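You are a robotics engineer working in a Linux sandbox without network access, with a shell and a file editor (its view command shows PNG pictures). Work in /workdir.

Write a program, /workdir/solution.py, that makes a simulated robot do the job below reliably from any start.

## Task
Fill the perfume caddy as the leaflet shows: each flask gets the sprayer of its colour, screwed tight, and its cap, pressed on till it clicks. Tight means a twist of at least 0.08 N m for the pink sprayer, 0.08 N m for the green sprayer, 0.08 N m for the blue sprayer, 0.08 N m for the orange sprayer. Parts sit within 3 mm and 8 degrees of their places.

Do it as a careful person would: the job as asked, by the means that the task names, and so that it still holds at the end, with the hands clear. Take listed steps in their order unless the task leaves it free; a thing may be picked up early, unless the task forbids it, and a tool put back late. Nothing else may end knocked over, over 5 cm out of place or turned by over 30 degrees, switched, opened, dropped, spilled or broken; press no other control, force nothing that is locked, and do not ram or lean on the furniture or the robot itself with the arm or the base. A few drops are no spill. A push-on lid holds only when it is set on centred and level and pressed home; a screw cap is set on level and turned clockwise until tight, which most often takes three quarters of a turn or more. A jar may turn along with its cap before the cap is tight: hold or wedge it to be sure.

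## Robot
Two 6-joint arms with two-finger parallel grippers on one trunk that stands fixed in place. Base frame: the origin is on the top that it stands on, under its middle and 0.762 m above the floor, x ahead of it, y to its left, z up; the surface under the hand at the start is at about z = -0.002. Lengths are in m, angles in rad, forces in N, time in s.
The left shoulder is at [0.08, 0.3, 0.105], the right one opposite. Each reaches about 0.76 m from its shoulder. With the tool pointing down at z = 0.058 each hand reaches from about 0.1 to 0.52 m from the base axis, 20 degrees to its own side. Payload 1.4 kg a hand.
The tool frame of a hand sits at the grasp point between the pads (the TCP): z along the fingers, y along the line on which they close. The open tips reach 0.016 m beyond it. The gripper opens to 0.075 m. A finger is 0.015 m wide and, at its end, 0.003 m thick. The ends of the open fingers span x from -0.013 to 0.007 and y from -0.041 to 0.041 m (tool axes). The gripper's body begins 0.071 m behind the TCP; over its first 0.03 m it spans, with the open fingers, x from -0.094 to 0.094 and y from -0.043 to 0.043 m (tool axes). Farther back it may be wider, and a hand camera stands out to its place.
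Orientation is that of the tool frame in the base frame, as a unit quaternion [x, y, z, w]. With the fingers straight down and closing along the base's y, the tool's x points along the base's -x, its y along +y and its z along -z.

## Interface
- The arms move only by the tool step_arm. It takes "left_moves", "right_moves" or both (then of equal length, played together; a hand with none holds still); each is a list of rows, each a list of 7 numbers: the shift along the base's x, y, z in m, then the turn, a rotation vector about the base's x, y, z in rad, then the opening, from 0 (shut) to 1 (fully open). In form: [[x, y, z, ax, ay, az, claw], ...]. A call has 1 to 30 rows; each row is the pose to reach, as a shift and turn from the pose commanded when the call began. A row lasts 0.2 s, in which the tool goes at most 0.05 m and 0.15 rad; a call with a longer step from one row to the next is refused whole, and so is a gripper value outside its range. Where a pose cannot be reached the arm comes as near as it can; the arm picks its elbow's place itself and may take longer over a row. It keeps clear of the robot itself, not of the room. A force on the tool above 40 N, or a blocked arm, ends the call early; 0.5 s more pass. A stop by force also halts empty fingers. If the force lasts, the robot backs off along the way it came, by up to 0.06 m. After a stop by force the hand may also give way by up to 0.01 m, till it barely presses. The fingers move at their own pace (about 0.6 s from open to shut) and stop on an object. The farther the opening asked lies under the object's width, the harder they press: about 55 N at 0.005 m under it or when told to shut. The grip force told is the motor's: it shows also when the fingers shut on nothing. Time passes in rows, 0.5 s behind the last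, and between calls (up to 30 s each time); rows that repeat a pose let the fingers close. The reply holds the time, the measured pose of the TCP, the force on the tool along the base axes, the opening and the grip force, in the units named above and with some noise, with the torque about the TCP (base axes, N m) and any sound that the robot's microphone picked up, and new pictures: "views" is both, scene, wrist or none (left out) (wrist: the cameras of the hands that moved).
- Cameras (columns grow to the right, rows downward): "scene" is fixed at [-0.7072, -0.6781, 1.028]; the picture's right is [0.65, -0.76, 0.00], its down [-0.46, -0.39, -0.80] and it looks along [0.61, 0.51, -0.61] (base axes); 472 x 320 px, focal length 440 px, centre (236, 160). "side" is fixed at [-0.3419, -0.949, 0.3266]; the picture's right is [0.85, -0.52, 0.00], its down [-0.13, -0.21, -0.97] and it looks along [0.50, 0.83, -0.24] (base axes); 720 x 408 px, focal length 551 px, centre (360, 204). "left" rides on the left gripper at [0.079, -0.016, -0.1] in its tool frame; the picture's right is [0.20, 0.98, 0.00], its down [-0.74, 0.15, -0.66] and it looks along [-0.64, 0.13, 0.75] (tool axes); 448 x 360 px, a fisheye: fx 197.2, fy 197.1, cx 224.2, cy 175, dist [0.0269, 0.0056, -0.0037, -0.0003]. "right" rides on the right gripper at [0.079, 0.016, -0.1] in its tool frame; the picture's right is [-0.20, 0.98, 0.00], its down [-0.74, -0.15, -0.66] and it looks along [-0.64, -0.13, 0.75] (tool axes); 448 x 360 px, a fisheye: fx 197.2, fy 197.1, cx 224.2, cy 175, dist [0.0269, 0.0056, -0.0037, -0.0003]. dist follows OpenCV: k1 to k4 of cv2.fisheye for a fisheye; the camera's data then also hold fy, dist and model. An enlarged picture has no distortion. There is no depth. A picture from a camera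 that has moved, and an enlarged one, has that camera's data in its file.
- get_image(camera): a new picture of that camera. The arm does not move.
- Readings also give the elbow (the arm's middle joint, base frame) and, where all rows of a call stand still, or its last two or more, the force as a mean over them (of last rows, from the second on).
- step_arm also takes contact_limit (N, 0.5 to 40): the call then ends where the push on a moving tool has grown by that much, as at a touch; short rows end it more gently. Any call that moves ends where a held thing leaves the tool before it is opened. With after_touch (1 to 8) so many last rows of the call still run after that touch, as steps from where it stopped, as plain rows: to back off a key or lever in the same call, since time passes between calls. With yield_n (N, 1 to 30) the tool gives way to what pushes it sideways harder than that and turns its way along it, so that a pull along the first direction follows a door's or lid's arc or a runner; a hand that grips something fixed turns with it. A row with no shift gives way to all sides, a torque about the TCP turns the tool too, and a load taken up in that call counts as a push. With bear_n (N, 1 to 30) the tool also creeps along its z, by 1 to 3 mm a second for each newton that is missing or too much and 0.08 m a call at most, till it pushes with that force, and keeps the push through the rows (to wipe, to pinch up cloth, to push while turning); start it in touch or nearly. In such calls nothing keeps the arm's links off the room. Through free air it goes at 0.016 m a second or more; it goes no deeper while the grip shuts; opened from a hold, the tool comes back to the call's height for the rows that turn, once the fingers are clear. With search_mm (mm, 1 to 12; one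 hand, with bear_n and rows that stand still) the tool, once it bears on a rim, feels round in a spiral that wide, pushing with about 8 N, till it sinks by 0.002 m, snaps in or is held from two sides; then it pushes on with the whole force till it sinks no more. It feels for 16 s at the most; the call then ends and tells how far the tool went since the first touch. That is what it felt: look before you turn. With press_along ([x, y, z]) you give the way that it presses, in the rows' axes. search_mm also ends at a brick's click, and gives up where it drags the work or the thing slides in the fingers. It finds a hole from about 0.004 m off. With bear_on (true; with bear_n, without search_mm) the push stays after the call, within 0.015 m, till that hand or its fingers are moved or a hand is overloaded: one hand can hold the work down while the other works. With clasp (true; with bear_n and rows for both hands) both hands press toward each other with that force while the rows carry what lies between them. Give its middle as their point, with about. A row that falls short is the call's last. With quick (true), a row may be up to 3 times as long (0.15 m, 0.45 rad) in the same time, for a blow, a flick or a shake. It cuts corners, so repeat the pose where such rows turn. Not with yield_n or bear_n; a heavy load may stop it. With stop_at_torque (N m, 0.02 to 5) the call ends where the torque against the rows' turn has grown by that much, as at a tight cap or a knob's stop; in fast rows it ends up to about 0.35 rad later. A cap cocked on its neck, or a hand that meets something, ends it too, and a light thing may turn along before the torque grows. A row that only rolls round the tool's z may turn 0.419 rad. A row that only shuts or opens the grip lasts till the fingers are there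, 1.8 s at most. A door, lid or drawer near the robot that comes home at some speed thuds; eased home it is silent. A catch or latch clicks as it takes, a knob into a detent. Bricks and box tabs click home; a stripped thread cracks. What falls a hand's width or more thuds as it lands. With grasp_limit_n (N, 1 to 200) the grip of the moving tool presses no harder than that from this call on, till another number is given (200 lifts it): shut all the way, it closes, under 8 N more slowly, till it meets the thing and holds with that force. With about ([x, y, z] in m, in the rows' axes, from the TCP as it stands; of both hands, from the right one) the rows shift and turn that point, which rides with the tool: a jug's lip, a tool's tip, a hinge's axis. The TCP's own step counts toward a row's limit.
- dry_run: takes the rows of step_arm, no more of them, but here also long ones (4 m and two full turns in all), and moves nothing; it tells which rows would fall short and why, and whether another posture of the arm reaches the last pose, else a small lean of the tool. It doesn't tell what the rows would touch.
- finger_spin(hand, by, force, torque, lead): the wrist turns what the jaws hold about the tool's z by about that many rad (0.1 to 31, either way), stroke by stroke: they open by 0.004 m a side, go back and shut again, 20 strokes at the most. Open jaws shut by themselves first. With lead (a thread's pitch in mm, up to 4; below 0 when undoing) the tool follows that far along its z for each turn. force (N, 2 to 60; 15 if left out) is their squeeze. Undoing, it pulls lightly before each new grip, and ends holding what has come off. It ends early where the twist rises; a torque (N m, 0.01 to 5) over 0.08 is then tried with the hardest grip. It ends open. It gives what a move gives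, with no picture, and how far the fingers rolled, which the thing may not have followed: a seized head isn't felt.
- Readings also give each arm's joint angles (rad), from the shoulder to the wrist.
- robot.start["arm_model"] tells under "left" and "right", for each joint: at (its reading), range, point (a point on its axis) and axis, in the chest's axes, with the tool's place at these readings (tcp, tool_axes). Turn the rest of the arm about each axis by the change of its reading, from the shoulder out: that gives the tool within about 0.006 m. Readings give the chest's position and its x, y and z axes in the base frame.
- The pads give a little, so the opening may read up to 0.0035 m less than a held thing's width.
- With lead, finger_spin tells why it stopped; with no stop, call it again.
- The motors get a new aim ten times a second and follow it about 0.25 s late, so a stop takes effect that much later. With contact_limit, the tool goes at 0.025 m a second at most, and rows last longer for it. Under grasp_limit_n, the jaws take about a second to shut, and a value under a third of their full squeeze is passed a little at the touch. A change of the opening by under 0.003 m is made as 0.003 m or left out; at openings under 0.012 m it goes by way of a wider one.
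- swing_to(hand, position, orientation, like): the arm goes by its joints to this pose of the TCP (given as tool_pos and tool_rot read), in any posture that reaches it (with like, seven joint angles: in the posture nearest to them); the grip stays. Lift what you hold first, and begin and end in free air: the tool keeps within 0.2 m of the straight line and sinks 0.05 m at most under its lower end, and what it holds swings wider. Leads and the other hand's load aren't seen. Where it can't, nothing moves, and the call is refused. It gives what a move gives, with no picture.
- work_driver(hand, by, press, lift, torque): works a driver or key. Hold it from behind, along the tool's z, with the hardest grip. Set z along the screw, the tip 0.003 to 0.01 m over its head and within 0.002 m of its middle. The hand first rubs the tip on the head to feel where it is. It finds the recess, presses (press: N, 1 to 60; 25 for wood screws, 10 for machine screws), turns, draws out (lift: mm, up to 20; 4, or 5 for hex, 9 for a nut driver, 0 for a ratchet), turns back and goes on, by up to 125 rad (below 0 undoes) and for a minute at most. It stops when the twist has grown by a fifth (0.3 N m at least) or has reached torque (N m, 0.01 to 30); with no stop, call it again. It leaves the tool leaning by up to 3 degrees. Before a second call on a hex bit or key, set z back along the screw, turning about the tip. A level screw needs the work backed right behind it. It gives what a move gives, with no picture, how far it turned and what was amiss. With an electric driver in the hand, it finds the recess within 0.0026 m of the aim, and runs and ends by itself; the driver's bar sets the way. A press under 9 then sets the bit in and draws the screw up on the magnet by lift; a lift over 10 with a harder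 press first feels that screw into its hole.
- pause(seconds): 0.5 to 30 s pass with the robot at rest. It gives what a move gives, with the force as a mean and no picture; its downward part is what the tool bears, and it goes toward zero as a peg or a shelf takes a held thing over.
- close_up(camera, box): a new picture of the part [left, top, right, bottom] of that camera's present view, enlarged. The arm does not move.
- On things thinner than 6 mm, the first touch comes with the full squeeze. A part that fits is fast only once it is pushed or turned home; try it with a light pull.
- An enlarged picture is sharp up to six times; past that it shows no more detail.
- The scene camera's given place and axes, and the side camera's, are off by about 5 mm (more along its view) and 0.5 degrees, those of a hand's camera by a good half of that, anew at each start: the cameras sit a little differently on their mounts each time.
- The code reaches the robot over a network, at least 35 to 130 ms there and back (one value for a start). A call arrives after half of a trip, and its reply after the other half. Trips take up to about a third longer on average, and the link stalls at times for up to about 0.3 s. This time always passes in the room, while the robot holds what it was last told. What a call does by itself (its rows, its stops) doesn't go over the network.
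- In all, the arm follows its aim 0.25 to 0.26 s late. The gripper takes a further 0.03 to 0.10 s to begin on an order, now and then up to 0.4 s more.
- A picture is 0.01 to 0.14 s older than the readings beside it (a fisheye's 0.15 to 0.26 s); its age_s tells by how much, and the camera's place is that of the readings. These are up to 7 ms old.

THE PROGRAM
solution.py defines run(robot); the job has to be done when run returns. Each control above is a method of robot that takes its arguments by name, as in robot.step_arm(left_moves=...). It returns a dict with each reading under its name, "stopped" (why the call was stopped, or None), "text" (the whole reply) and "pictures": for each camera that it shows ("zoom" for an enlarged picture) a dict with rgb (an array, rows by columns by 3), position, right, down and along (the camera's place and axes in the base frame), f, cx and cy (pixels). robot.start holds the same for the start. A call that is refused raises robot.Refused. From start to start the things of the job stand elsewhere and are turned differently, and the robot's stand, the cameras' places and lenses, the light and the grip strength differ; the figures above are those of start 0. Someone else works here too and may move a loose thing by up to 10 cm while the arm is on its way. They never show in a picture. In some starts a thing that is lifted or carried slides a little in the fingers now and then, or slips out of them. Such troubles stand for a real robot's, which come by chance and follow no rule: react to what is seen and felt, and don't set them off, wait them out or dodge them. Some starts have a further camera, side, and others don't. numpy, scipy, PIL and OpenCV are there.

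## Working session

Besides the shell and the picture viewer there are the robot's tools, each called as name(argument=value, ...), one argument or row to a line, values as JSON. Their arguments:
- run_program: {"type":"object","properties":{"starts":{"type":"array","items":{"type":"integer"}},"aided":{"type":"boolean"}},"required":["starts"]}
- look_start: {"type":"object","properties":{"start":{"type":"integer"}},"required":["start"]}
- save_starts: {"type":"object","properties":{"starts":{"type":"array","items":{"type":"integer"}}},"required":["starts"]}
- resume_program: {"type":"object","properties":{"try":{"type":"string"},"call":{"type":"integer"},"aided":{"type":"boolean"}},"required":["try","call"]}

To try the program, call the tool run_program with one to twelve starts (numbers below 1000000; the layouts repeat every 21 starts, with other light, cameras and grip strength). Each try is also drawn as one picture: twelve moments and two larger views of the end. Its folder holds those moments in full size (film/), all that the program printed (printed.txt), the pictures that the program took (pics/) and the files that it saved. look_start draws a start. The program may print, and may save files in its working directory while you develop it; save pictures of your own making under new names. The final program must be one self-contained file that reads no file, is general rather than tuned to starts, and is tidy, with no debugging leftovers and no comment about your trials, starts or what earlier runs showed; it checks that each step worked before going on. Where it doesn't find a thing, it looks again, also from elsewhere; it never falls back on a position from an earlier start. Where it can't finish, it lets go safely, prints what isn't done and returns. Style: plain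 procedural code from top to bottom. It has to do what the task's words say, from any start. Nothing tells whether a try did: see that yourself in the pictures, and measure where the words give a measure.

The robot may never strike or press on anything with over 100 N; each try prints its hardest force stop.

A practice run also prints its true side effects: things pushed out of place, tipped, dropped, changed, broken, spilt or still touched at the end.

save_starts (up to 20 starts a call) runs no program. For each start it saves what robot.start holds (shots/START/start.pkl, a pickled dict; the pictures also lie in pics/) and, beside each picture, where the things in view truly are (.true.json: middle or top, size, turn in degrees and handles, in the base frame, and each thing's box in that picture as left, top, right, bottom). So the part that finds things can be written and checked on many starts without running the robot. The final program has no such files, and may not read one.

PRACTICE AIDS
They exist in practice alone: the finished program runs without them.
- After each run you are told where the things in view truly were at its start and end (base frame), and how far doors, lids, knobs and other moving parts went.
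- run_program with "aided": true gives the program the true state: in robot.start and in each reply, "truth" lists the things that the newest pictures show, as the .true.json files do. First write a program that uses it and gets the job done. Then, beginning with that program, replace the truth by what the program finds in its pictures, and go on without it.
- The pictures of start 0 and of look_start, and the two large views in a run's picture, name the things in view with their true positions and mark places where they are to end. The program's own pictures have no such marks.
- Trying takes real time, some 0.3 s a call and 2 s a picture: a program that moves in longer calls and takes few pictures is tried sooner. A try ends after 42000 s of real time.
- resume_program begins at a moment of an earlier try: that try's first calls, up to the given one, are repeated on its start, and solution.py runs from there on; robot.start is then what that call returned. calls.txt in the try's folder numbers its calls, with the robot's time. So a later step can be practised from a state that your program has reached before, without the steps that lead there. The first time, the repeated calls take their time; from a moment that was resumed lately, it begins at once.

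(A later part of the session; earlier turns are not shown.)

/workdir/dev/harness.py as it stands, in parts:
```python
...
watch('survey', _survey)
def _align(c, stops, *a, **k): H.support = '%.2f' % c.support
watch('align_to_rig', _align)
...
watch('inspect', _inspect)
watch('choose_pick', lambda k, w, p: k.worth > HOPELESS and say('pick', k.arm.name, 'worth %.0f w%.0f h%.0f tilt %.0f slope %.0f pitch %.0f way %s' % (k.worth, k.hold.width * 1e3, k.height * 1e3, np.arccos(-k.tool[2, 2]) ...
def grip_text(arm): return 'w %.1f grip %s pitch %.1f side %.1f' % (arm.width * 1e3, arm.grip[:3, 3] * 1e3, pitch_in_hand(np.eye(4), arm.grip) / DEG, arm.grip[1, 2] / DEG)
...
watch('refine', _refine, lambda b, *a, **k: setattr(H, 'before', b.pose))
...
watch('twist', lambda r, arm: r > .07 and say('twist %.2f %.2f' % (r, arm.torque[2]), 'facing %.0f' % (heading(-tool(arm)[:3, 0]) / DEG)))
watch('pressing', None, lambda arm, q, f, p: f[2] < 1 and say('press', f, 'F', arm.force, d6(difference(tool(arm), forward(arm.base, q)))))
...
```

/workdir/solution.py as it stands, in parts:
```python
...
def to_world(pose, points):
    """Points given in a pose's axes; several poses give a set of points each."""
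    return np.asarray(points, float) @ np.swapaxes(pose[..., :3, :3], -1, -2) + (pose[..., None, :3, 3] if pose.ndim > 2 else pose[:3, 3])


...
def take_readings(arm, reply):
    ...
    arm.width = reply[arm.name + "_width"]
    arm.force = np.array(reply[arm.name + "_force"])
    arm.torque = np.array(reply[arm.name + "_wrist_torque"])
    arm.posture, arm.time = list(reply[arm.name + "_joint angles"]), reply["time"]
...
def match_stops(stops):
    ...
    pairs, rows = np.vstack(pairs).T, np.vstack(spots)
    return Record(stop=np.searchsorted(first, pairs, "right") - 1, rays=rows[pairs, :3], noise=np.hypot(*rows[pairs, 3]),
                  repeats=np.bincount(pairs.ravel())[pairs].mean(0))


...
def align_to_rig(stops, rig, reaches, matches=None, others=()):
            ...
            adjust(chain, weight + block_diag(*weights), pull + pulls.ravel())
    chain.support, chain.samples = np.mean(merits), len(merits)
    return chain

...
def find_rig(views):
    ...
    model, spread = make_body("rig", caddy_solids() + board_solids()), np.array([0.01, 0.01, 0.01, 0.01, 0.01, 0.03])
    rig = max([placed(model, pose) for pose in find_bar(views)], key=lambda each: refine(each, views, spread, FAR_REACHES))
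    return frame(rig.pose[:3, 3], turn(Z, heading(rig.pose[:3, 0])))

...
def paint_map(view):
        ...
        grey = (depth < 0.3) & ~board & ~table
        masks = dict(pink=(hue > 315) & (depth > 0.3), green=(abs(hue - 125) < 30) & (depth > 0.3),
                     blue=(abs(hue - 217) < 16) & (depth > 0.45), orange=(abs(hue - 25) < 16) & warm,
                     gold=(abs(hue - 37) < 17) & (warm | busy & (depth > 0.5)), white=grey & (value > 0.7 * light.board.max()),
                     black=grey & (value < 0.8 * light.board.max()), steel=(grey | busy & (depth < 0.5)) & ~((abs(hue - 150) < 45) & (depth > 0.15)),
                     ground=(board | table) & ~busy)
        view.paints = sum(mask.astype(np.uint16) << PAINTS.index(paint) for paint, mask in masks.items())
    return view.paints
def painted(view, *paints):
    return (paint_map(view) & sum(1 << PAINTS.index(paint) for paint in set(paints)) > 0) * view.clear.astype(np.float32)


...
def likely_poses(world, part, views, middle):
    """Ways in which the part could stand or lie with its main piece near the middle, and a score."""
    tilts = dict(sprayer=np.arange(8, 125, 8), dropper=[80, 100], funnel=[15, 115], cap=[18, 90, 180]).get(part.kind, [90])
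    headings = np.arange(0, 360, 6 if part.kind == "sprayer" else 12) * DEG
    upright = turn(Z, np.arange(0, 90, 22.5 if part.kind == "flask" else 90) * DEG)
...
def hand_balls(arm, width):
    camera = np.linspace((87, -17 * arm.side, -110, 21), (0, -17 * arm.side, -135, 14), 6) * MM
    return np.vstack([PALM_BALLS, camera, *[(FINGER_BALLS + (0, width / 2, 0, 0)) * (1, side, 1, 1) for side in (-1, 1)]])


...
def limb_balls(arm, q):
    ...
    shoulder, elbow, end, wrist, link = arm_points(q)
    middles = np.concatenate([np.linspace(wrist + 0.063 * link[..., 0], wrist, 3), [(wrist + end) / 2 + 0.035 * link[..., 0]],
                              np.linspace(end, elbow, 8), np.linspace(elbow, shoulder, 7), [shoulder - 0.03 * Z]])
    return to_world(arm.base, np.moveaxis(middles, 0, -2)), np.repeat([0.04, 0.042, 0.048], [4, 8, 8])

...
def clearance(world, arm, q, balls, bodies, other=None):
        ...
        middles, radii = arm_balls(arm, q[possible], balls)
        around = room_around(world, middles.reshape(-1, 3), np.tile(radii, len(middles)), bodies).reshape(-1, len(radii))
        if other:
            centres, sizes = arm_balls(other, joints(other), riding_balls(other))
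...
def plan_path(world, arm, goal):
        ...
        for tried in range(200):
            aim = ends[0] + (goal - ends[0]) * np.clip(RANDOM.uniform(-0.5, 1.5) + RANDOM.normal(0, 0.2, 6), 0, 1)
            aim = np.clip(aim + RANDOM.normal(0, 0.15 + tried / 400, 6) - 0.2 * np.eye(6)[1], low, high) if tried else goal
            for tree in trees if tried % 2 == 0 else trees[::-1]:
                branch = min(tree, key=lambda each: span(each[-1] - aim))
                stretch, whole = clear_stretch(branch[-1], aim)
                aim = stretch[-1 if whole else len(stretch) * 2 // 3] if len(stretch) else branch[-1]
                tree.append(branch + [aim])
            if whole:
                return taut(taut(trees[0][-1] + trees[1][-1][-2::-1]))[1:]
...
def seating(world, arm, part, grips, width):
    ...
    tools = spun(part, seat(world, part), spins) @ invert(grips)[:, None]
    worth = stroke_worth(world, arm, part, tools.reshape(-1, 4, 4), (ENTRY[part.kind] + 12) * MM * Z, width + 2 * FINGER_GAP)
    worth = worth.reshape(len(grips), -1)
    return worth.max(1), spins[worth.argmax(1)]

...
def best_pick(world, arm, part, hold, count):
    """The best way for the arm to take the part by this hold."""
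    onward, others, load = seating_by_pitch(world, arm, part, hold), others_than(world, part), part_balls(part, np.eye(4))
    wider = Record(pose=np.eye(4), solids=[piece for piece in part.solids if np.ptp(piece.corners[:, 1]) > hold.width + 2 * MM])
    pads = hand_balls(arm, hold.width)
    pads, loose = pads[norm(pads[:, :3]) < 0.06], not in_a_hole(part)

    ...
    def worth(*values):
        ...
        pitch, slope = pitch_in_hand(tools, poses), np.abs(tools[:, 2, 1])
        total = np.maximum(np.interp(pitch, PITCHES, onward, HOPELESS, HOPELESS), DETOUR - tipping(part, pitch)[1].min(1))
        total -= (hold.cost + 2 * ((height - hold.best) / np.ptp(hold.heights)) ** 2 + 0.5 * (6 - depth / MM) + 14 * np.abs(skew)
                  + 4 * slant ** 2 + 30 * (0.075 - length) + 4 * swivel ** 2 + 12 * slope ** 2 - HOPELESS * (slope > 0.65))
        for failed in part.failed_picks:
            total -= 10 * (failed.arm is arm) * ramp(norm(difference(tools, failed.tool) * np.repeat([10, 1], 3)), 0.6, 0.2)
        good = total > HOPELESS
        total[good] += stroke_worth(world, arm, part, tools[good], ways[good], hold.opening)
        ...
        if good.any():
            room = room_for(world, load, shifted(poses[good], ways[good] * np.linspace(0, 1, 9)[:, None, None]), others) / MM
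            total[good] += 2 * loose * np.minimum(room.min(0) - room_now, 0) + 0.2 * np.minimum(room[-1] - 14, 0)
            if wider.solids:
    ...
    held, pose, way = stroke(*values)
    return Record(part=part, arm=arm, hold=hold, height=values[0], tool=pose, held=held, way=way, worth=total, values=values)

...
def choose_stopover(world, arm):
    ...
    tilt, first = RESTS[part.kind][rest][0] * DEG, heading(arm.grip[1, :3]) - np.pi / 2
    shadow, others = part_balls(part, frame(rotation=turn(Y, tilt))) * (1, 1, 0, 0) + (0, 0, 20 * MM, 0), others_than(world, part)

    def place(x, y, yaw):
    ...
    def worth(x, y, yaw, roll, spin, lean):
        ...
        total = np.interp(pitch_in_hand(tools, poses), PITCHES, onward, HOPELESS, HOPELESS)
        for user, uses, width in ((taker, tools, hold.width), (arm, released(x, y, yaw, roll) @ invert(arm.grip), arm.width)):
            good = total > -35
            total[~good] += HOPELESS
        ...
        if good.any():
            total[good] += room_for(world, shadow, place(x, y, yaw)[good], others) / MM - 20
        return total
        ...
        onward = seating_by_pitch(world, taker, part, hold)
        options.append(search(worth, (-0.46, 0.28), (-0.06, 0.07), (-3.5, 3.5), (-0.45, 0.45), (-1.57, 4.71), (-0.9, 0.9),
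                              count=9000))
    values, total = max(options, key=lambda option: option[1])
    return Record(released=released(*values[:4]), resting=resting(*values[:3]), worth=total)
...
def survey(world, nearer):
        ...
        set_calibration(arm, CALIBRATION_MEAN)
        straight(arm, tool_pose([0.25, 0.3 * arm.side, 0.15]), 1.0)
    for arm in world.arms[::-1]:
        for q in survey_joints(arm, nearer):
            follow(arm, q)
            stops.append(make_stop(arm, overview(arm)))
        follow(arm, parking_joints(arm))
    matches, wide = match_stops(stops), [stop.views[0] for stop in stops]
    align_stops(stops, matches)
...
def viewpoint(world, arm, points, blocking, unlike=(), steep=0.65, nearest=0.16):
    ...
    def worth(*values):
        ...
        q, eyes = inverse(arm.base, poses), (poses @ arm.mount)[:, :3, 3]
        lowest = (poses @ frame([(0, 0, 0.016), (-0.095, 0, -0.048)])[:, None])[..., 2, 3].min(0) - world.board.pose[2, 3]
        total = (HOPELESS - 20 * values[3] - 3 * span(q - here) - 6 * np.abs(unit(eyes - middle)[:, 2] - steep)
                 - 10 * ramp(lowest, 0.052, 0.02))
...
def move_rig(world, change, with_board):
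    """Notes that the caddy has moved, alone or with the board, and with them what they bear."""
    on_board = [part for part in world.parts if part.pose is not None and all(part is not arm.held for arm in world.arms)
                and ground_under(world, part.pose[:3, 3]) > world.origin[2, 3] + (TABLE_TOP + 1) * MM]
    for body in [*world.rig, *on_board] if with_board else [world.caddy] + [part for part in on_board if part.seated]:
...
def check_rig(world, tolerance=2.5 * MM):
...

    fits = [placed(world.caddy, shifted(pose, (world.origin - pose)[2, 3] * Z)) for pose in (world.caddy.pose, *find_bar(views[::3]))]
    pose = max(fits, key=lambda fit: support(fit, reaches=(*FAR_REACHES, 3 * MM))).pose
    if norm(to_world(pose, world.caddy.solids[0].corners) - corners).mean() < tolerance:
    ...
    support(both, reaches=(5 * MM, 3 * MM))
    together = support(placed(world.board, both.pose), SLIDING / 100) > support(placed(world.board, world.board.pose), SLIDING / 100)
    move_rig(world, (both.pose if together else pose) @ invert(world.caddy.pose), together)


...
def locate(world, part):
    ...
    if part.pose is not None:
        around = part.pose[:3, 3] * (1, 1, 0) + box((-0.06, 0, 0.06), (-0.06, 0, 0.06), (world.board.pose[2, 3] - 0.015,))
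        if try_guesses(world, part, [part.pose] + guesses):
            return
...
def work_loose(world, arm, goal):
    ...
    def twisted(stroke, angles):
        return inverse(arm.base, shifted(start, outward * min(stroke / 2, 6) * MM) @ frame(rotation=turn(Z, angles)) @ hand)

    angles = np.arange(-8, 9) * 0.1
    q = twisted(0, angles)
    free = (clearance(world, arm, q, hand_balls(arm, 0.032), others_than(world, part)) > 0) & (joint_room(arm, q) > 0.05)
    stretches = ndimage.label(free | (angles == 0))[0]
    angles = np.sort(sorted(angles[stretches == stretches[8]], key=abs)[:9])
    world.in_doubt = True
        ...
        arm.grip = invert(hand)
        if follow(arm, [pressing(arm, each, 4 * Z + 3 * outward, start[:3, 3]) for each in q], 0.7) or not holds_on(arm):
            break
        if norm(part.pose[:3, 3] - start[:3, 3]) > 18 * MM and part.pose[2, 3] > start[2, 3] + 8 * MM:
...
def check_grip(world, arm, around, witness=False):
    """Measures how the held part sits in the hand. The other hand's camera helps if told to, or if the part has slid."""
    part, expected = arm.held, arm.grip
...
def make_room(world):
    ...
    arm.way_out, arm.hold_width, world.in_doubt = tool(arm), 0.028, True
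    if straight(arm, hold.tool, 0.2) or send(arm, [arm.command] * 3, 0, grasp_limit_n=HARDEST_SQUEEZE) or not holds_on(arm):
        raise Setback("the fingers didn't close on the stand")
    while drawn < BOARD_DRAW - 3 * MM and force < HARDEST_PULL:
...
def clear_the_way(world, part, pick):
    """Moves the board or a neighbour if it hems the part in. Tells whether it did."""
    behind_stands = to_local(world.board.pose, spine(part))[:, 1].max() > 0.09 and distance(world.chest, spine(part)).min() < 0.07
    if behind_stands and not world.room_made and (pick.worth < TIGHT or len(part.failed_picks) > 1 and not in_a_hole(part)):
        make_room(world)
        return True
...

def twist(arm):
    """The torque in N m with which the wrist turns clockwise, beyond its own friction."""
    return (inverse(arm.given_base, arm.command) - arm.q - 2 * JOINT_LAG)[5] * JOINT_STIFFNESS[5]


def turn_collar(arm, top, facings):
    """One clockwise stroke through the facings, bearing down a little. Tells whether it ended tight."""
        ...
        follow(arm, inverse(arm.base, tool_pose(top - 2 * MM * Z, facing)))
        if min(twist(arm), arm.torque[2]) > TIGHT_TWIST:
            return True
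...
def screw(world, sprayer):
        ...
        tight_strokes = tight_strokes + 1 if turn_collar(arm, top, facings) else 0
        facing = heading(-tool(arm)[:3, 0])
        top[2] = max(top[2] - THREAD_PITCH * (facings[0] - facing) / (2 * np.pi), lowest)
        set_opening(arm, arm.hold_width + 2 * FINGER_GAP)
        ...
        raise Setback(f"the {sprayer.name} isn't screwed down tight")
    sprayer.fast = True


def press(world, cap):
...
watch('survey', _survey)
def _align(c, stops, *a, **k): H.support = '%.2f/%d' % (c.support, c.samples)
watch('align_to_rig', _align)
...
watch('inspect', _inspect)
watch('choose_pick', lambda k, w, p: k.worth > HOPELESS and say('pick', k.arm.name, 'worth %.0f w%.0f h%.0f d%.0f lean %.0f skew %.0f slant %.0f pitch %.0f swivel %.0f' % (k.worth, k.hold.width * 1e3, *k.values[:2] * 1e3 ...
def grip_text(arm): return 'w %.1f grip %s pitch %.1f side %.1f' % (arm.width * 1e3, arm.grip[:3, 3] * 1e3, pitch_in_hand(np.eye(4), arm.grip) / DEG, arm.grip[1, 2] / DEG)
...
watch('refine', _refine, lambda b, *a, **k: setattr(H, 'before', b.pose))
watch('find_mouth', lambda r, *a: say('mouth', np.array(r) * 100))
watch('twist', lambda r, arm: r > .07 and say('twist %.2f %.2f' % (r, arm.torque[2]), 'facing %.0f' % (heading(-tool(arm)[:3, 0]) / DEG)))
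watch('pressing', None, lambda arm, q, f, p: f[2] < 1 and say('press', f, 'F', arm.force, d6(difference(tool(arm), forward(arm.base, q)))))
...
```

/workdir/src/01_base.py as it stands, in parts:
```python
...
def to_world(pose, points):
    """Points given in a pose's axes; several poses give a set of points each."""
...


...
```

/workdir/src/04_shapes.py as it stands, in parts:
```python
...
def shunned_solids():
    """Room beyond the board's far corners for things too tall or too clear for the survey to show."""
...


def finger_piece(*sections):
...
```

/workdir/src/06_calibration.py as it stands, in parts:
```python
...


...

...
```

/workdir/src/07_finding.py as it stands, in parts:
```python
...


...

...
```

```bash
cd /workdir && diff -rq src bak/src_033; cat > /tmp/e1.py <<'E'
exec(open('/workdir/tools/ed.py').read())
sub('01','''    return np.asarray(points, float) @ np.swapaxes(pose[..., :3, :3], -1, -2) + (pose[..., None, :3, 3] if pose.ndim > 2 else pose[:3, 3])
''','''    origin = pose[..., None, :3, 3] if pose.ndim > 2 else pose[:3, 3]
    return np.asarray(points, float) @ np.swapaxes(pose[..., :3, :3], -1, -2) + origin
''')
sub('02','''    arm.force = np.array(reply[arm.name + "_force"])
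''','')
sub('04','''    return [solid(corners, opaque=False, spacing=0) for corners in (
        lathe((70, TABLE_TOP), (115, 100), (105, 360), at=(-618, 245), sides=12), box((80, 135), (190, 310), (TABLE_TOP, 2)))]
''','''    tall = lathe((70, TABLE_TOP), (115, 100), (105, 360), at=(-618, 245), sides=12)
    low = box((80, 135), (190, 310), (TABLE_TOP, 2))
    return [solid(corners, opaque=False, spacing=0) for corners in (tall, low)]
''')
sub('06','''    return Record(stop=np.searchsorted(first, pairs, "right") - 1, rays=rows[pairs, :3], noise=np.hypot(*rows[pairs, 3]),
                  repeats=np.bincount(pairs.ravel())[pairs].mean(0))
''','''    return Record(stop=np.searchsorted(first, pairs, "right") - 1, rays=rows[pairs, :3],
                  noise=np.hypot(*rows[pairs, 3]), repeats=np.bincount(pairs.ravel())[pairs].mean(0))
''')
sub('06','''    rig = max([placed(model, pose) for pose in find_bar(views)], key=lambda each: refine(each, views, spread, FAR_REACHES))
''','''    rigs = [placed(model, pose) for pose in find_bar(views)]
    rig = max(rigs, key=lambda each: refine(each, views, spread, FAR_REACHES))
''')
sub('06','''    chain.support, chain.samples = np.mean(merits), len(merits)
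''','''    chain.support = np.mean(merits)
''')
sub('07','''        masks = dict(pink=(hue > 315) & (depth > 0.3), green=(abs(hue - 125) < 30) & (depth > 0.3),
                     blue=(abs(hue - 217) < 16) & (depth > 0.45), orange=(abs(hue - 25) < 16) & warm,
                     gold=(abs(hue - 37) < 17) & (warm | busy & (depth > 0.5)), white=grey & (value > 0.7 * light.board.max()),
                     black=grey & (value < 0.8 * light.board.max()), steel=(grey | busy & (depth < 0.5)) & ~((abs(hue - 150) < 45) & (depth > 0.15)),
                     ground=(board | table) & ~busy)
''','''        masks = dict(pink=(hue > 315) & (depth > 0.3),
                     green=(abs(hue - 125) < 30) & (depth > 0.3),
                     blue=(abs(hue - 217) < 16) & (depth > 0.45),
                     orange=(abs(hue - 25) < 16) & warm,
                     gold=(abs(hue - 37) < 17) & (warm | busy & (depth > 0.5)),
                     white=grey & (value > 0.7 * light.board.max()),
                     black=grey & (value < 0.8 * light.board.max()),
                     steel=(grey | busy & (depth < 0.5)) & ~((abs(hue - 150) < 45) & (depth > 0.15)),
                     ground=(board | table) & ~busy)
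''')
sub('07','''    return (paint_map(view) & sum(1 << PAINTS.index(paint) for paint in set(paints)) > 0) * view.clear.astype(np.float32)
''','''    bits = sum(1 << PAINTS.index(paint) for paint in set(paints))
    return (paint_map(view) & bits > 0) * view.clear.astype(np.float32)
''')
sub('07','''    tilts = dict(sprayer=np.arange(8, 125, 8), dropper=[80, 100], funnel=[15, 115], cap=[18, 90, 180]).get(part.kind, [90])
''','''    tilts = dict(flask=[90], sprayer=np.arange(8, 125, 8), cap=[18, 90, 180], funnel=[15, 115],
                 dropper=[80, 100])[part.kind]
''')
sub('07','''        if len(chosen) < count and all(norm(eye - other.pose[:3, 3]) > MM for other in chosen) \\
                and in_picture(view, point + box(*[(-9, 9)] * 3) * MM).mean() > 0.7 and not hidden(point[None], eye, others):
            chosen.append(view)
''','''        if len(chosen) == count or any(norm(eye - other.pose[:3, 3]) <= MM for other in chosen):
            continue
        if in_picture(view, point + box(*[(-9, 9)] * 3) * MM).mean() > 0.7 and not hidden(point[None], eye, others):
            chosen.append(view)
''')
sub('08','''    return np.vstack([PALM_BALLS, camera, *[(FINGER_BALLS + (0, width / 2, 0, 0)) * (1, side, 1, 1) for side in (-1, 1)]])
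''','''    finger = FINGER_BALLS + (0, width / 2, 0, 0)
    return np.vstack([PALM_BALLS, camera, finger * (1, -1, 1, 1), finger])
''')
sub('08','''    middles = np.concatenate([np.linspace(wrist + 0.063 * link[..., 0], wrist, 3), [(wrist + end) / 2 + 0.035 * link[..., 0]],
                              np.linspace(end, elbow, 8), np.linspace(elbow, shoulder, 7), [shoulder - 0.03 * Z]])
''','''    middles = np.concatenate([np.linspace(wrist + 0.063 * link[..., 0], wrist, 3),
                              [(wrist + end) / 2 + 0.035 * link[..., 0]],
                              np.linspace(end, elbow, 8), np.linspace(elbow, shoulder, 7), [shoulder - 0.03 * Z]])
''')
sub('08','''        around = room_around(world, middles.reshape(-1, 3), np.tile(radii, len(middles)), bodies).reshape(-1, len(radii))
''','''        around = room_around(world, middles.reshape(-1, 3), np.tile(radii, len(middles)), bodies)
        around = around.reshape(-1, len(radii))
''')
sub('08','''            aim = ends[0] + (goal - ends[0]) * np.clip(RANDOM.uniform(-0.5, 1.5) + RANDOM.normal(0, 0.2, 6), 0, 1)
            aim = np.clip(aim + RANDOM.normal(0, 0.15 + tried / 400, 6) - 0.2 * np.eye(6)[1], low, high) if tried else goal
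            for tree in trees if tried % 2 == 0 else trees[::-1]:
                branch = min(tree, key=lambda each: span(each[-1] - aim))
                stretch, whole = clear_stretch(branch[-1], aim)
                aim = stretch[-1 if whole else len(stretch) * 2 // 3] if len(stretch) else branch[-1]
                tree.append(branch + [aim])
''','''            between = ends[0] + (goal - ends[0]) * np.clip(RANDOM.uniform(-0.5, 1.5) + RANDOM.normal(0, 0.2, 6), 0, 1)
            aside = RANDOM.normal(0, 0.15 + tried / 400, 6) - 0.2 * np.eye(6)[1]
            via = np.clip(between + aside, low, high) if tried else goal
            for tree in trees if tried % 2 == 0 else trees[::-1]:
                branch = min(tree, key=lambda each: span(each[-1] - via))
                stretch, whole = clear_stretch(branch[-1], via)
                via = stretch[-1 if whole else len(stretch) * 2 // 3] if len(stretch) else branch[-1]
                tree.append(branch + [via])
''')
sub('09','''    worth = stroke_worth(world, arm, part, tools.reshape(-1, 4, 4), (ENTRY[part.kind] + 12) * MM * Z, width + 2 * FINGER_GAP)
    worth = worth.reshape(len(grips), -1)
''','''    way = (ENTRY[part.kind] + 12) * MM * Z
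    worth = stroke_worth(world, arm, part, tools.reshape(-1, 4, 4), way, width + 2 * FINGER_GAP).reshape(len(grips), -1)
''')
sub('09','''    onward, others, load = seating_by_pitch(world, arm, part, hold), others_than(world, part), part_balls(part, np.eye(4))
    wider = Record(pose=np.eye(4), solids=[piece for piece in part.solids if np.ptp(piece.corners[:, 1]) > hold.width + 2 * MM])
    pads = hand_balls(arm, hold.width)
''','''    onward, others = seating_by_pitch(world, arm, part, hold), others_than(world, part)
    wider = Record(solids=[piece for piece in part.solids if np.ptp(piece.corners[:, 1]) > hold.width + 2 * MM],
                   pose=np.eye(4))
    pads, load = hand_balls(arm, hold.width), part_balls(part, np.eye(4))
''')
sub('09','''        total = np.maximum(np.interp(pitch, PITCHES, onward, HOPELESS, HOPELESS), DETOUR - tipping(part, pitch)[1].min(1))
        total -= (hold.cost + 2 * ((height - hold.best) / np.ptp(hold.heights)) ** 2 + 0.5 * (6 - depth / MM) + 14 * np.abs(skew)
                  + 4 * slant ** 2 + 30 * (0.075 - length) + 4 * swivel ** 2 + 12 * slope ** 2 - HOPELESS * (slope > 0.65))
        for failed in part.failed_picks:
            total -= 10 * (failed.arm is arm) * ramp(norm(difference(tools, failed.tool) * np.repeat([10, 1], 3)), 0.6, 0.2)
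''','''        total = np.maximum(np.interp(pitch, PITCHES, onward, HOPELESS, HOPELESS),
                           DETOUR - tipping(part, pitch)[1].min(1))
        total -= (hold.cost + 2 * ((height - hold.best) / np.ptp(hold.heights)) ** 2 + 0.5 * (6 - depth / MM)
                  + 14 * np.abs(skew) + 4 * slant ** 2 + 30 * (0.075 - length) + 4 * swivel ** 2
                  + 12 * slope ** 2 - HOPELESS * (slope > 0.65))
        for failed in part.failed_picks:
            unlike = norm(difference(tools, failed.tool) * np.repeat([10, 1], 3))
            total -= 10 * (failed.arm is arm) * ramp(unlike, 0.6, 0.2)
''')
sub('09','''            room = room_for(world, load, shifted(poses[good], ways[good] * np.linspace(0, 1, 9)[:, None, None]), others) / MM
''','''            lifted = shifted(poses[good], ways[good] * np.linspace(0, 1, 9)[:, None, None])
            room = room_for(world, load, lifted, others) / MM
''')
sub('09',', worth=total, values=values)',', worth=total)')
func('09','grazed','''
def grazed(world, pick):
    """The loose parts that the hand, or the part as it comes up, would all but touch."""
    tools = shifted(pick.tool, pick.way * np.linspace(0, 1, 12)[:, None])
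    balls = hand_balls(pick.arm, pick.hold.opening), part_balls(pick.part, invert(pick.tool) @ pick.held)
    found = []
    for other in world.parts:
        if other is not pick.part and other.pose is not None and not other.seated:
            hand, load = [(distance(other, to_world(tools, each[:, :3])) - each[:, 3]).min(1) for each in balls]
            if hand.min() < 3 * MM or load.min() < min(3 * MM, load[0] - MM):
                found.append(other)
    return found
''')
func('09','choose_handhold','''
def choose_handhold(world):
    """The best way to hold the board by one of its middle stands."""
    sides, leans = turn(Z, np.arange(4) * np.pi / 2), np.linspace(-0.6, 0.6, 7)
    stands = world.board.pose @ frame(np.multiply(STANDS[2:4], MM)[:, None, None], sides[:, None])
    tools, options = gripping(stands, -8 * MM, 6 * MM, leans, 0 * leans).reshape(-1, 4, 4), []
    for arm in world.arms:
        worth = stroke_worth(world, arm, None, tools, 0.03 * Z, 0.048)
        worth += stroke_worth(world, arm, None, shifted(tools, 0.02 * Z), -BOARD_DRAW * world.board.pose[:3, 1], 0.048)
        options.append(Record(arm=arm, tool=tools[worth.argmax()], worth=worth.max()))
    return max(options, key=lambda option: option.worth)
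''')
sub('09','''    shadow, others = part_balls(part, frame(rotation=turn(Y, tilt))) * (1, 1, 0, 0) + (0, 0, 20 * MM, 0), others_than(world, part)
''','''    shadow = part_balls(part, frame(rotation=turn(Y, tilt))) * (1, 1, 0, 0) + (0, 0, 20 * MM, 0)
''')
sub('09','place(x, y, yaw)[good], others) / MM','place(x, y, yaw)[good], others_than(world, part)) / MM')
sub('09','''        for user, uses, width in ((taker, tools, hold.width), (arm, released(x, y, yaw, roll) @ invert(arm.grip), arm.width)):
''','''        releases = released(x, y, yaw, roll) @ invert(arm.grip)
        for user, uses, width in ((taker, tools, hold.width), (arm, releases, arm.width)):
''')
sub('09','''        options.append(search(worth, (-0.46, 0.28), (-0.06, 0.07), (-3.5, 3.5), (-0.45, 0.45), (-1.57, 4.71), (-0.9, 0.9),
                              count=9000))
''','''        options.append(search(worth, (-0.46, 0.28), (-0.06, 0.07), (-3.5, 3.5), (-0.45, 0.45), (-1.57, 4.71),
                              (-0.9, 0.9), count=9000))
''')
sub('10','''        lowest = (poses @ frame([(0, 0, 0.016), (-0.095, 0, -0.048)])[:, None])[..., 2, 3].min(0) - world.board.pose[2, 3]
''','''        lowest = to_world(poses, [(0, 0, 0.016), (-0.095, 0, -0.048)])[..., 2].min(1) - world.board.pose[2, 3]
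''')
sub('10','''    on_board = [part for part in world.parts if part.pose is not None and all(part is not arm.held for arm in world.arms)
''','''    on_board = [part for part in world.parts
                if part.pose is not None and all(part is not arm.held for arm in world.arms)
''')
sub('10','''    fits = [placed(world.caddy, shifted(pose, (world.origin - pose)[2, 3] * Z)) for pose in (world.caddy.pose, *find_bar(views[::3]))]
''','''    fits = [placed(world.caddy, shifted(pose, (world.origin - pose)[2, 3] * Z))
            for pose in (world.caddy.pose, *find_bar(views[::3]))]
''')
sub('10','''    together = support(placed(world.board, both.pose), SLIDING / 100) > support(placed(world.board, world.board.pose), SLIDING / 100)
    move_rig(world, (both.pose if together else pose) @ invert(world.caddy.pose), together)
''','''    moved, stayed = [support(placed(world.board, place), SLIDING / 100) for place in (both.pose, world.board.pose)]
    move_rig(world, (both.pose if moved > stayed else pose) @ invert(world.caddy.pose), moved > stayed)
''')
sub('10','''        around = part.pose[:3, 3] * (1, 1, 0) + box((-0.06, 0, 0.06), (-0.06, 0, 0.06), (world.board.pose[2, 3] - 0.015,))
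''','''        around = part.pose[:3, 3] * (1, 1, 0) + box(*[(-0.06, 0, 0.06)] * 2, (world.board.pose[2, 3] - 0.015,))
''')
sub('11','''        return inverse(arm.base, shifted(start, outward * min(stroke / 2, 6) * MM) @ frame(rotation=turn(Z, angles)) @ hand)
''','''        eased = shifted(start, outward * min(stroke / 2, 6) * MM)
        return inverse(arm.base, eased @ frame(rotation=turn(Z, angles)) @ hand)
''')
sub('11','''    free = (clearance(world, arm, q, hand_balls(arm, 0.032), others_than(world, part)) > 0) & (joint_room(arm, q) > 0.05)
    stretches = ndimage.label(free | (angles == 0))[0]
''','''    room = clearance(world, arm, q, hand_balls(arm, 0.032), others_than(world, part))
    stretches = ndimage.label((room > 0) & (joint_room(arm, q) > 0.05) | (angles == 0))[0]
''')
sub('11','''        if follow(arm, [pressing(arm, each, 4 * Z + 3 * outward, start[:3, 3]) for each in q], 0.7) or not holds_on(arm):
''','''        pulling = [pressing(arm, each, 4 * Z + 3 * outward, start[:3, 3]) for each in q]
        if follow(arm, pulling, 0.7) or not holds_on(arm):
''')
sub('11','''"""Measures how the held part sits in the hand. The other hand's camera helps if told to, or if the part has slid."""''',
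 '''"""Measures how the held part sits in the hand. The other camera helps if told to, or if the part has slid."""''')
sub('11','''    if straight(arm, hold.tool, 0.2) or send(arm, [arm.command] * 3, 0, grasp_limit_n=HARDEST_SQUEEZE) or not holds_on(arm):
''','''    stopped = straight(arm, hold.tool, 0.2) or send(arm, [arm.command] * 3, 0, grasp_limit_n=HARDEST_SQUEEZE)
    if stopped or not holds_on(arm):
''')
sub('11','''    behind_stands = to_local(world.board.pose, spine(part))[:, 1].max() > 0.09 and distance(world.chest, spine(part)).min() < 0.07
    if behind_stands and not world.room_made and (pick.worth < TIGHT or len(part.failed_picks) > 1 and not in_a_hole(part)):
''','''    far_back = to_local(world.board.pose, spine(part))[:, 1].max() > 0.09
    hemmed_in = pick.worth < TIGHT or len(part.failed_picks) > 1 and not in_a_hole(part)
    if far_back and hemmed_in and distance(world.chest, spine(part)).min() < 0.07 and not world.room_made:
''')
sub('10','''    cap.pose = poses[np.argmax(evidence)]
    return evidence
''','''    cap.pose = poses[np.argmax(evidence)]
''')
# survey moves are checked
sub('10','''    for q in path:
        stopped = follow(arm, q, 0.7 if arm.held else 1.0)
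        if stopped:
            raise Setback(f"the {arm.name} arm stopped on its way: {stopped}")
''','''    for q in path:
        travel(arm, q)
''')
sub('10','''def go(world, arm, goal):''','''def travel(arm, path):
    """Follows a path through free air."""
    stopped = follow(arm, path, 0.7 if arm.held else 1.0)
    if stopped:
        raise Setback(f"the {arm.name} arm stopped on its way: {stopped}")


def go(world, arm, goal):''')
sub('10','''        straight(arm, tool_pose([0.25, 0.3 * arm.side, 0.15]), 1.0)
''','''        travel(arm, inverse(arm.base, line(aim(arm), tool_pose([0.25, 0.3 * arm.side, 0.15]))))
''')
sub('10','''            follow(arm, q)
            stops.append(make_stop(arm, overview(arm)))
        follow(arm, parking_joints(arm))
''','''            travel(arm, q)
            stops.append(make_stop(arm, overview(arm)))
        travel(arm, parking_joints(arm))
''')
# harness
sub('dev/harness.py',"'%.2f/%d' % (c.support, c.samples)","'%.2f' % c.support")
sub('dev/harness.py',"'worth %.0f w%.0f h%.0f d%.0f lean %.0f skew %.0f slant %.0f pitch %.0f swivel %.0f' % (k.worth, k.hold.width * 1e3, *k.values[:2] * 1e3, *k.values[3:6] / DEG, pitch_in_hand(k.tool, p.pose) / DEG, k.values[7] / DEG)","'worth %.0f w%.0f h%.0f tilt %.0f slope %.0f pitch %.0f way %s' % (k.worth, k.hold.width * 1e3, k.height * 1e3, np.arccos(-k.tool[2, 2]) / DEG, np.arcsin(k.tool[2, 1]) / DEG, pitch_in_hand(k.tool, p.pose) / DEG, k.way * 1e3)")
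sub('dev/harness.py',"watch('find_mouth', lambda r, *a: say('mouth', np.array(r) * 100))\n","watch('take_readings', lambda r, arm, reply: setattr(arm, 'force', np.array(reply[arm.name + '_force'])))\n")
E
python3 /tmp/e1.py; awk 'length > 120 {print FILENAME":"FNR": "$0}' src/*.py; echo; awk '$1<=134' runs/0[23]*/log.txt | grep '!!' | cut -c1-200 | head
```

```text
src/11_handling.py:117:             go(world, arm.other, viewpoint(world, arm.other, watched, scenery(world, part, bearer(world, part)), [sight], 0.35))
src/11_handling.py:120:             slides = frame(grid([-6, 0, 6], [0], [-6, 0, 6, 12]).reshape(-1, 1, 3) * MM, turn(Y, np.arange(-30, 31, 10) * DEG))
```

```bash
cd /workdir && cat > /tmp/e2.py <<'E'
exec(open('/workdir/tools/ed.py').read())
sub('11','''            go(world, arm.other, viewpoint(world, arm.other, watched, scenery(world, part, bearer(world, part)), [sight], 0.35))
''','''            blocking = scenery(world, part, bearer(world, part))
            go(world, arm.other, viewpoint(world, arm.other, watched, blocking, [sight], 0.35))
''')
sub('11','''            slides = frame(grid([-6, 0, 6], [0], [-6, 0, 6, 12]).reshape(-1, 1, 3) * MM, turn(Y, np.arange(-30, 31, 10) * DEG))
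''','''            slides = frame(box((-6, 0, 6), (0,), (-6, 0, 6, 12))[:, None] * MM, turn(Y, np.arange(-30, 31, 10) * DEG))
''')
func('11','twist','''
def twist(arm):
    """The torque in N m with which the wrist turns clockwise: by its lag beyond friction, or as read if less."""
    lag = (inverse(arm.given_base, arm.command) - arm.q - 2 * JOINT_LAG)[5]
    return min(lag * JOINT_STIFFNESS[5], arm.torque[2])
''')
sub('11','if min(twist(arm), arm.torque[2]) > TIGHT_TWIST:','if twist(arm) > TIGHT_TWIST:')
sub('11','''        facing = heading(-tool(arm)[:3, 0])
        top[2]''','''        facing, last_twist = heading(-tool(arm)[:3, 0]), twist(arm)
        top[2]''')
sub('11','''    sprayer.fast = True
''','''    sprayer.fast = True
    print(f"The {sprayer.name} is tight at {last_twist:.2f} N m.")
''')
E
python3 /tmp/e2.py; awk 'length > 120 {print FILENAME":"FNR": "$0}' src/*.py; cat src/*.py > solution.py; python3 -c "
import solution; print('ok')"; ls dev | tr '\n' ' '; echo; ls runs/033_start32 | head -30 | tr '\n' ' '; df -h /workdir | tail -1; du -sh runs
```

```text
ok
ba_off.py ba_off2.py cal1.py cal2.py cal3.py cal4.py cam.py colstats.py drop.py dry1.py dry2.py dry3.py e10.py e11.py e5.py e6.py e7.py e8.py e9.py exp1.py exp2.py exp3.py exp4.py find1.py fit3.py fit_off.py fit_off2.py fitparts.py hard.py harness.py kin.py lamp.py lib.py main1.py plan1.py plan2.py plan3.py plan4.py plan5.py plan6.py pv.py rigdims.py survey_collect.py survey_collect2.py tomo.py tr.py 
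c0134.pkl c0181.pkl c0229.pkl c0271.pkl c0315.pkl c0365.pkl c0537.pkl c0701.pkl c0859.pkl c1018.pkl c1085.pkl c1143.pkl c1197.pkl c1254.pkl c1300.pkl c1399.pkl calls.txt film film.png log.txt pics printed.txt solution.py v0143_insp_pink_flask.jpg v0149_hover_pink_flask.jpg v0160_grip_pink_flask.jpg v0181_insp_pink_flask.jpg v0192_insp_green_flask.jpg v0198_hover_green_flask.jpg v0208_grip_green_flask.jpg /dev/vda        252G   12G   70G  15% /
11G	runs
```

```bash
cd /workdir && cat > /tmp/cmp.py <<'E'
import glob,pickle,numpy as np,sys
def load(d):
    g={}; exec(''.join(open(f).read() for f in sorted(glob.glob(d+'/*.py'))),g); return g
def world(n):
    u=pickle.Unpickler(open(n,'rb')); u.persistent_load=lambda _:None; return u.load()
for d in ('bak/src_033','src'):
    g=load(d); w=world('runs/033_start32/c0315.pkl'); p=w.parts[4]
    k=g['choose_pick'](w,p); print(round(k.worth,4),[o.name for o in g['grazed'](w,k)])
    h=g['choose_handhold'](w); print(round(h.worth,4),h.tool[:3,3])
    q=g['viewpoint'](w,k.arm,g['spine'](p),g['others_than'](w,p)); print(q)
    print(g['plan_path'](w,k.arm,g['inverse'](k.arm.base,g['shifted'](k.tool,k.way))))
    k.arm.held=p;k.arm.grip=g['invert'](k.tool)@k.held;k.arm.width=k.hold.width
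    print(g['choose_stopover'](w,k.arm).worth)
E
python3 /tmp/cmp.py
```

```text
-15.2236 []
-13.9055 [ 0.38835566 -0.1045714   0.04691196]
[ 0.28436612 -0.14581064  2.23069121  0.8984892   0.86464915  0.69513084]
[array([-0.29763535,  0.00309451,  1.95911417,  1.12969659,  0.01407265,
        0.01473019])]
-7.450310900055964
-15.2236 []
-13.9055 [ 0.38835566 -0.1045714   0.04691196]
[ 0.28436612 -0.14581064  2.23069121  0.8984892   0.86464915  0.69513084]
[array([-0.29763535,  0.00309451,  1.95911417,  1.12969659,  0.01407265,
        0.01473019])]
-7.449048410361506
```

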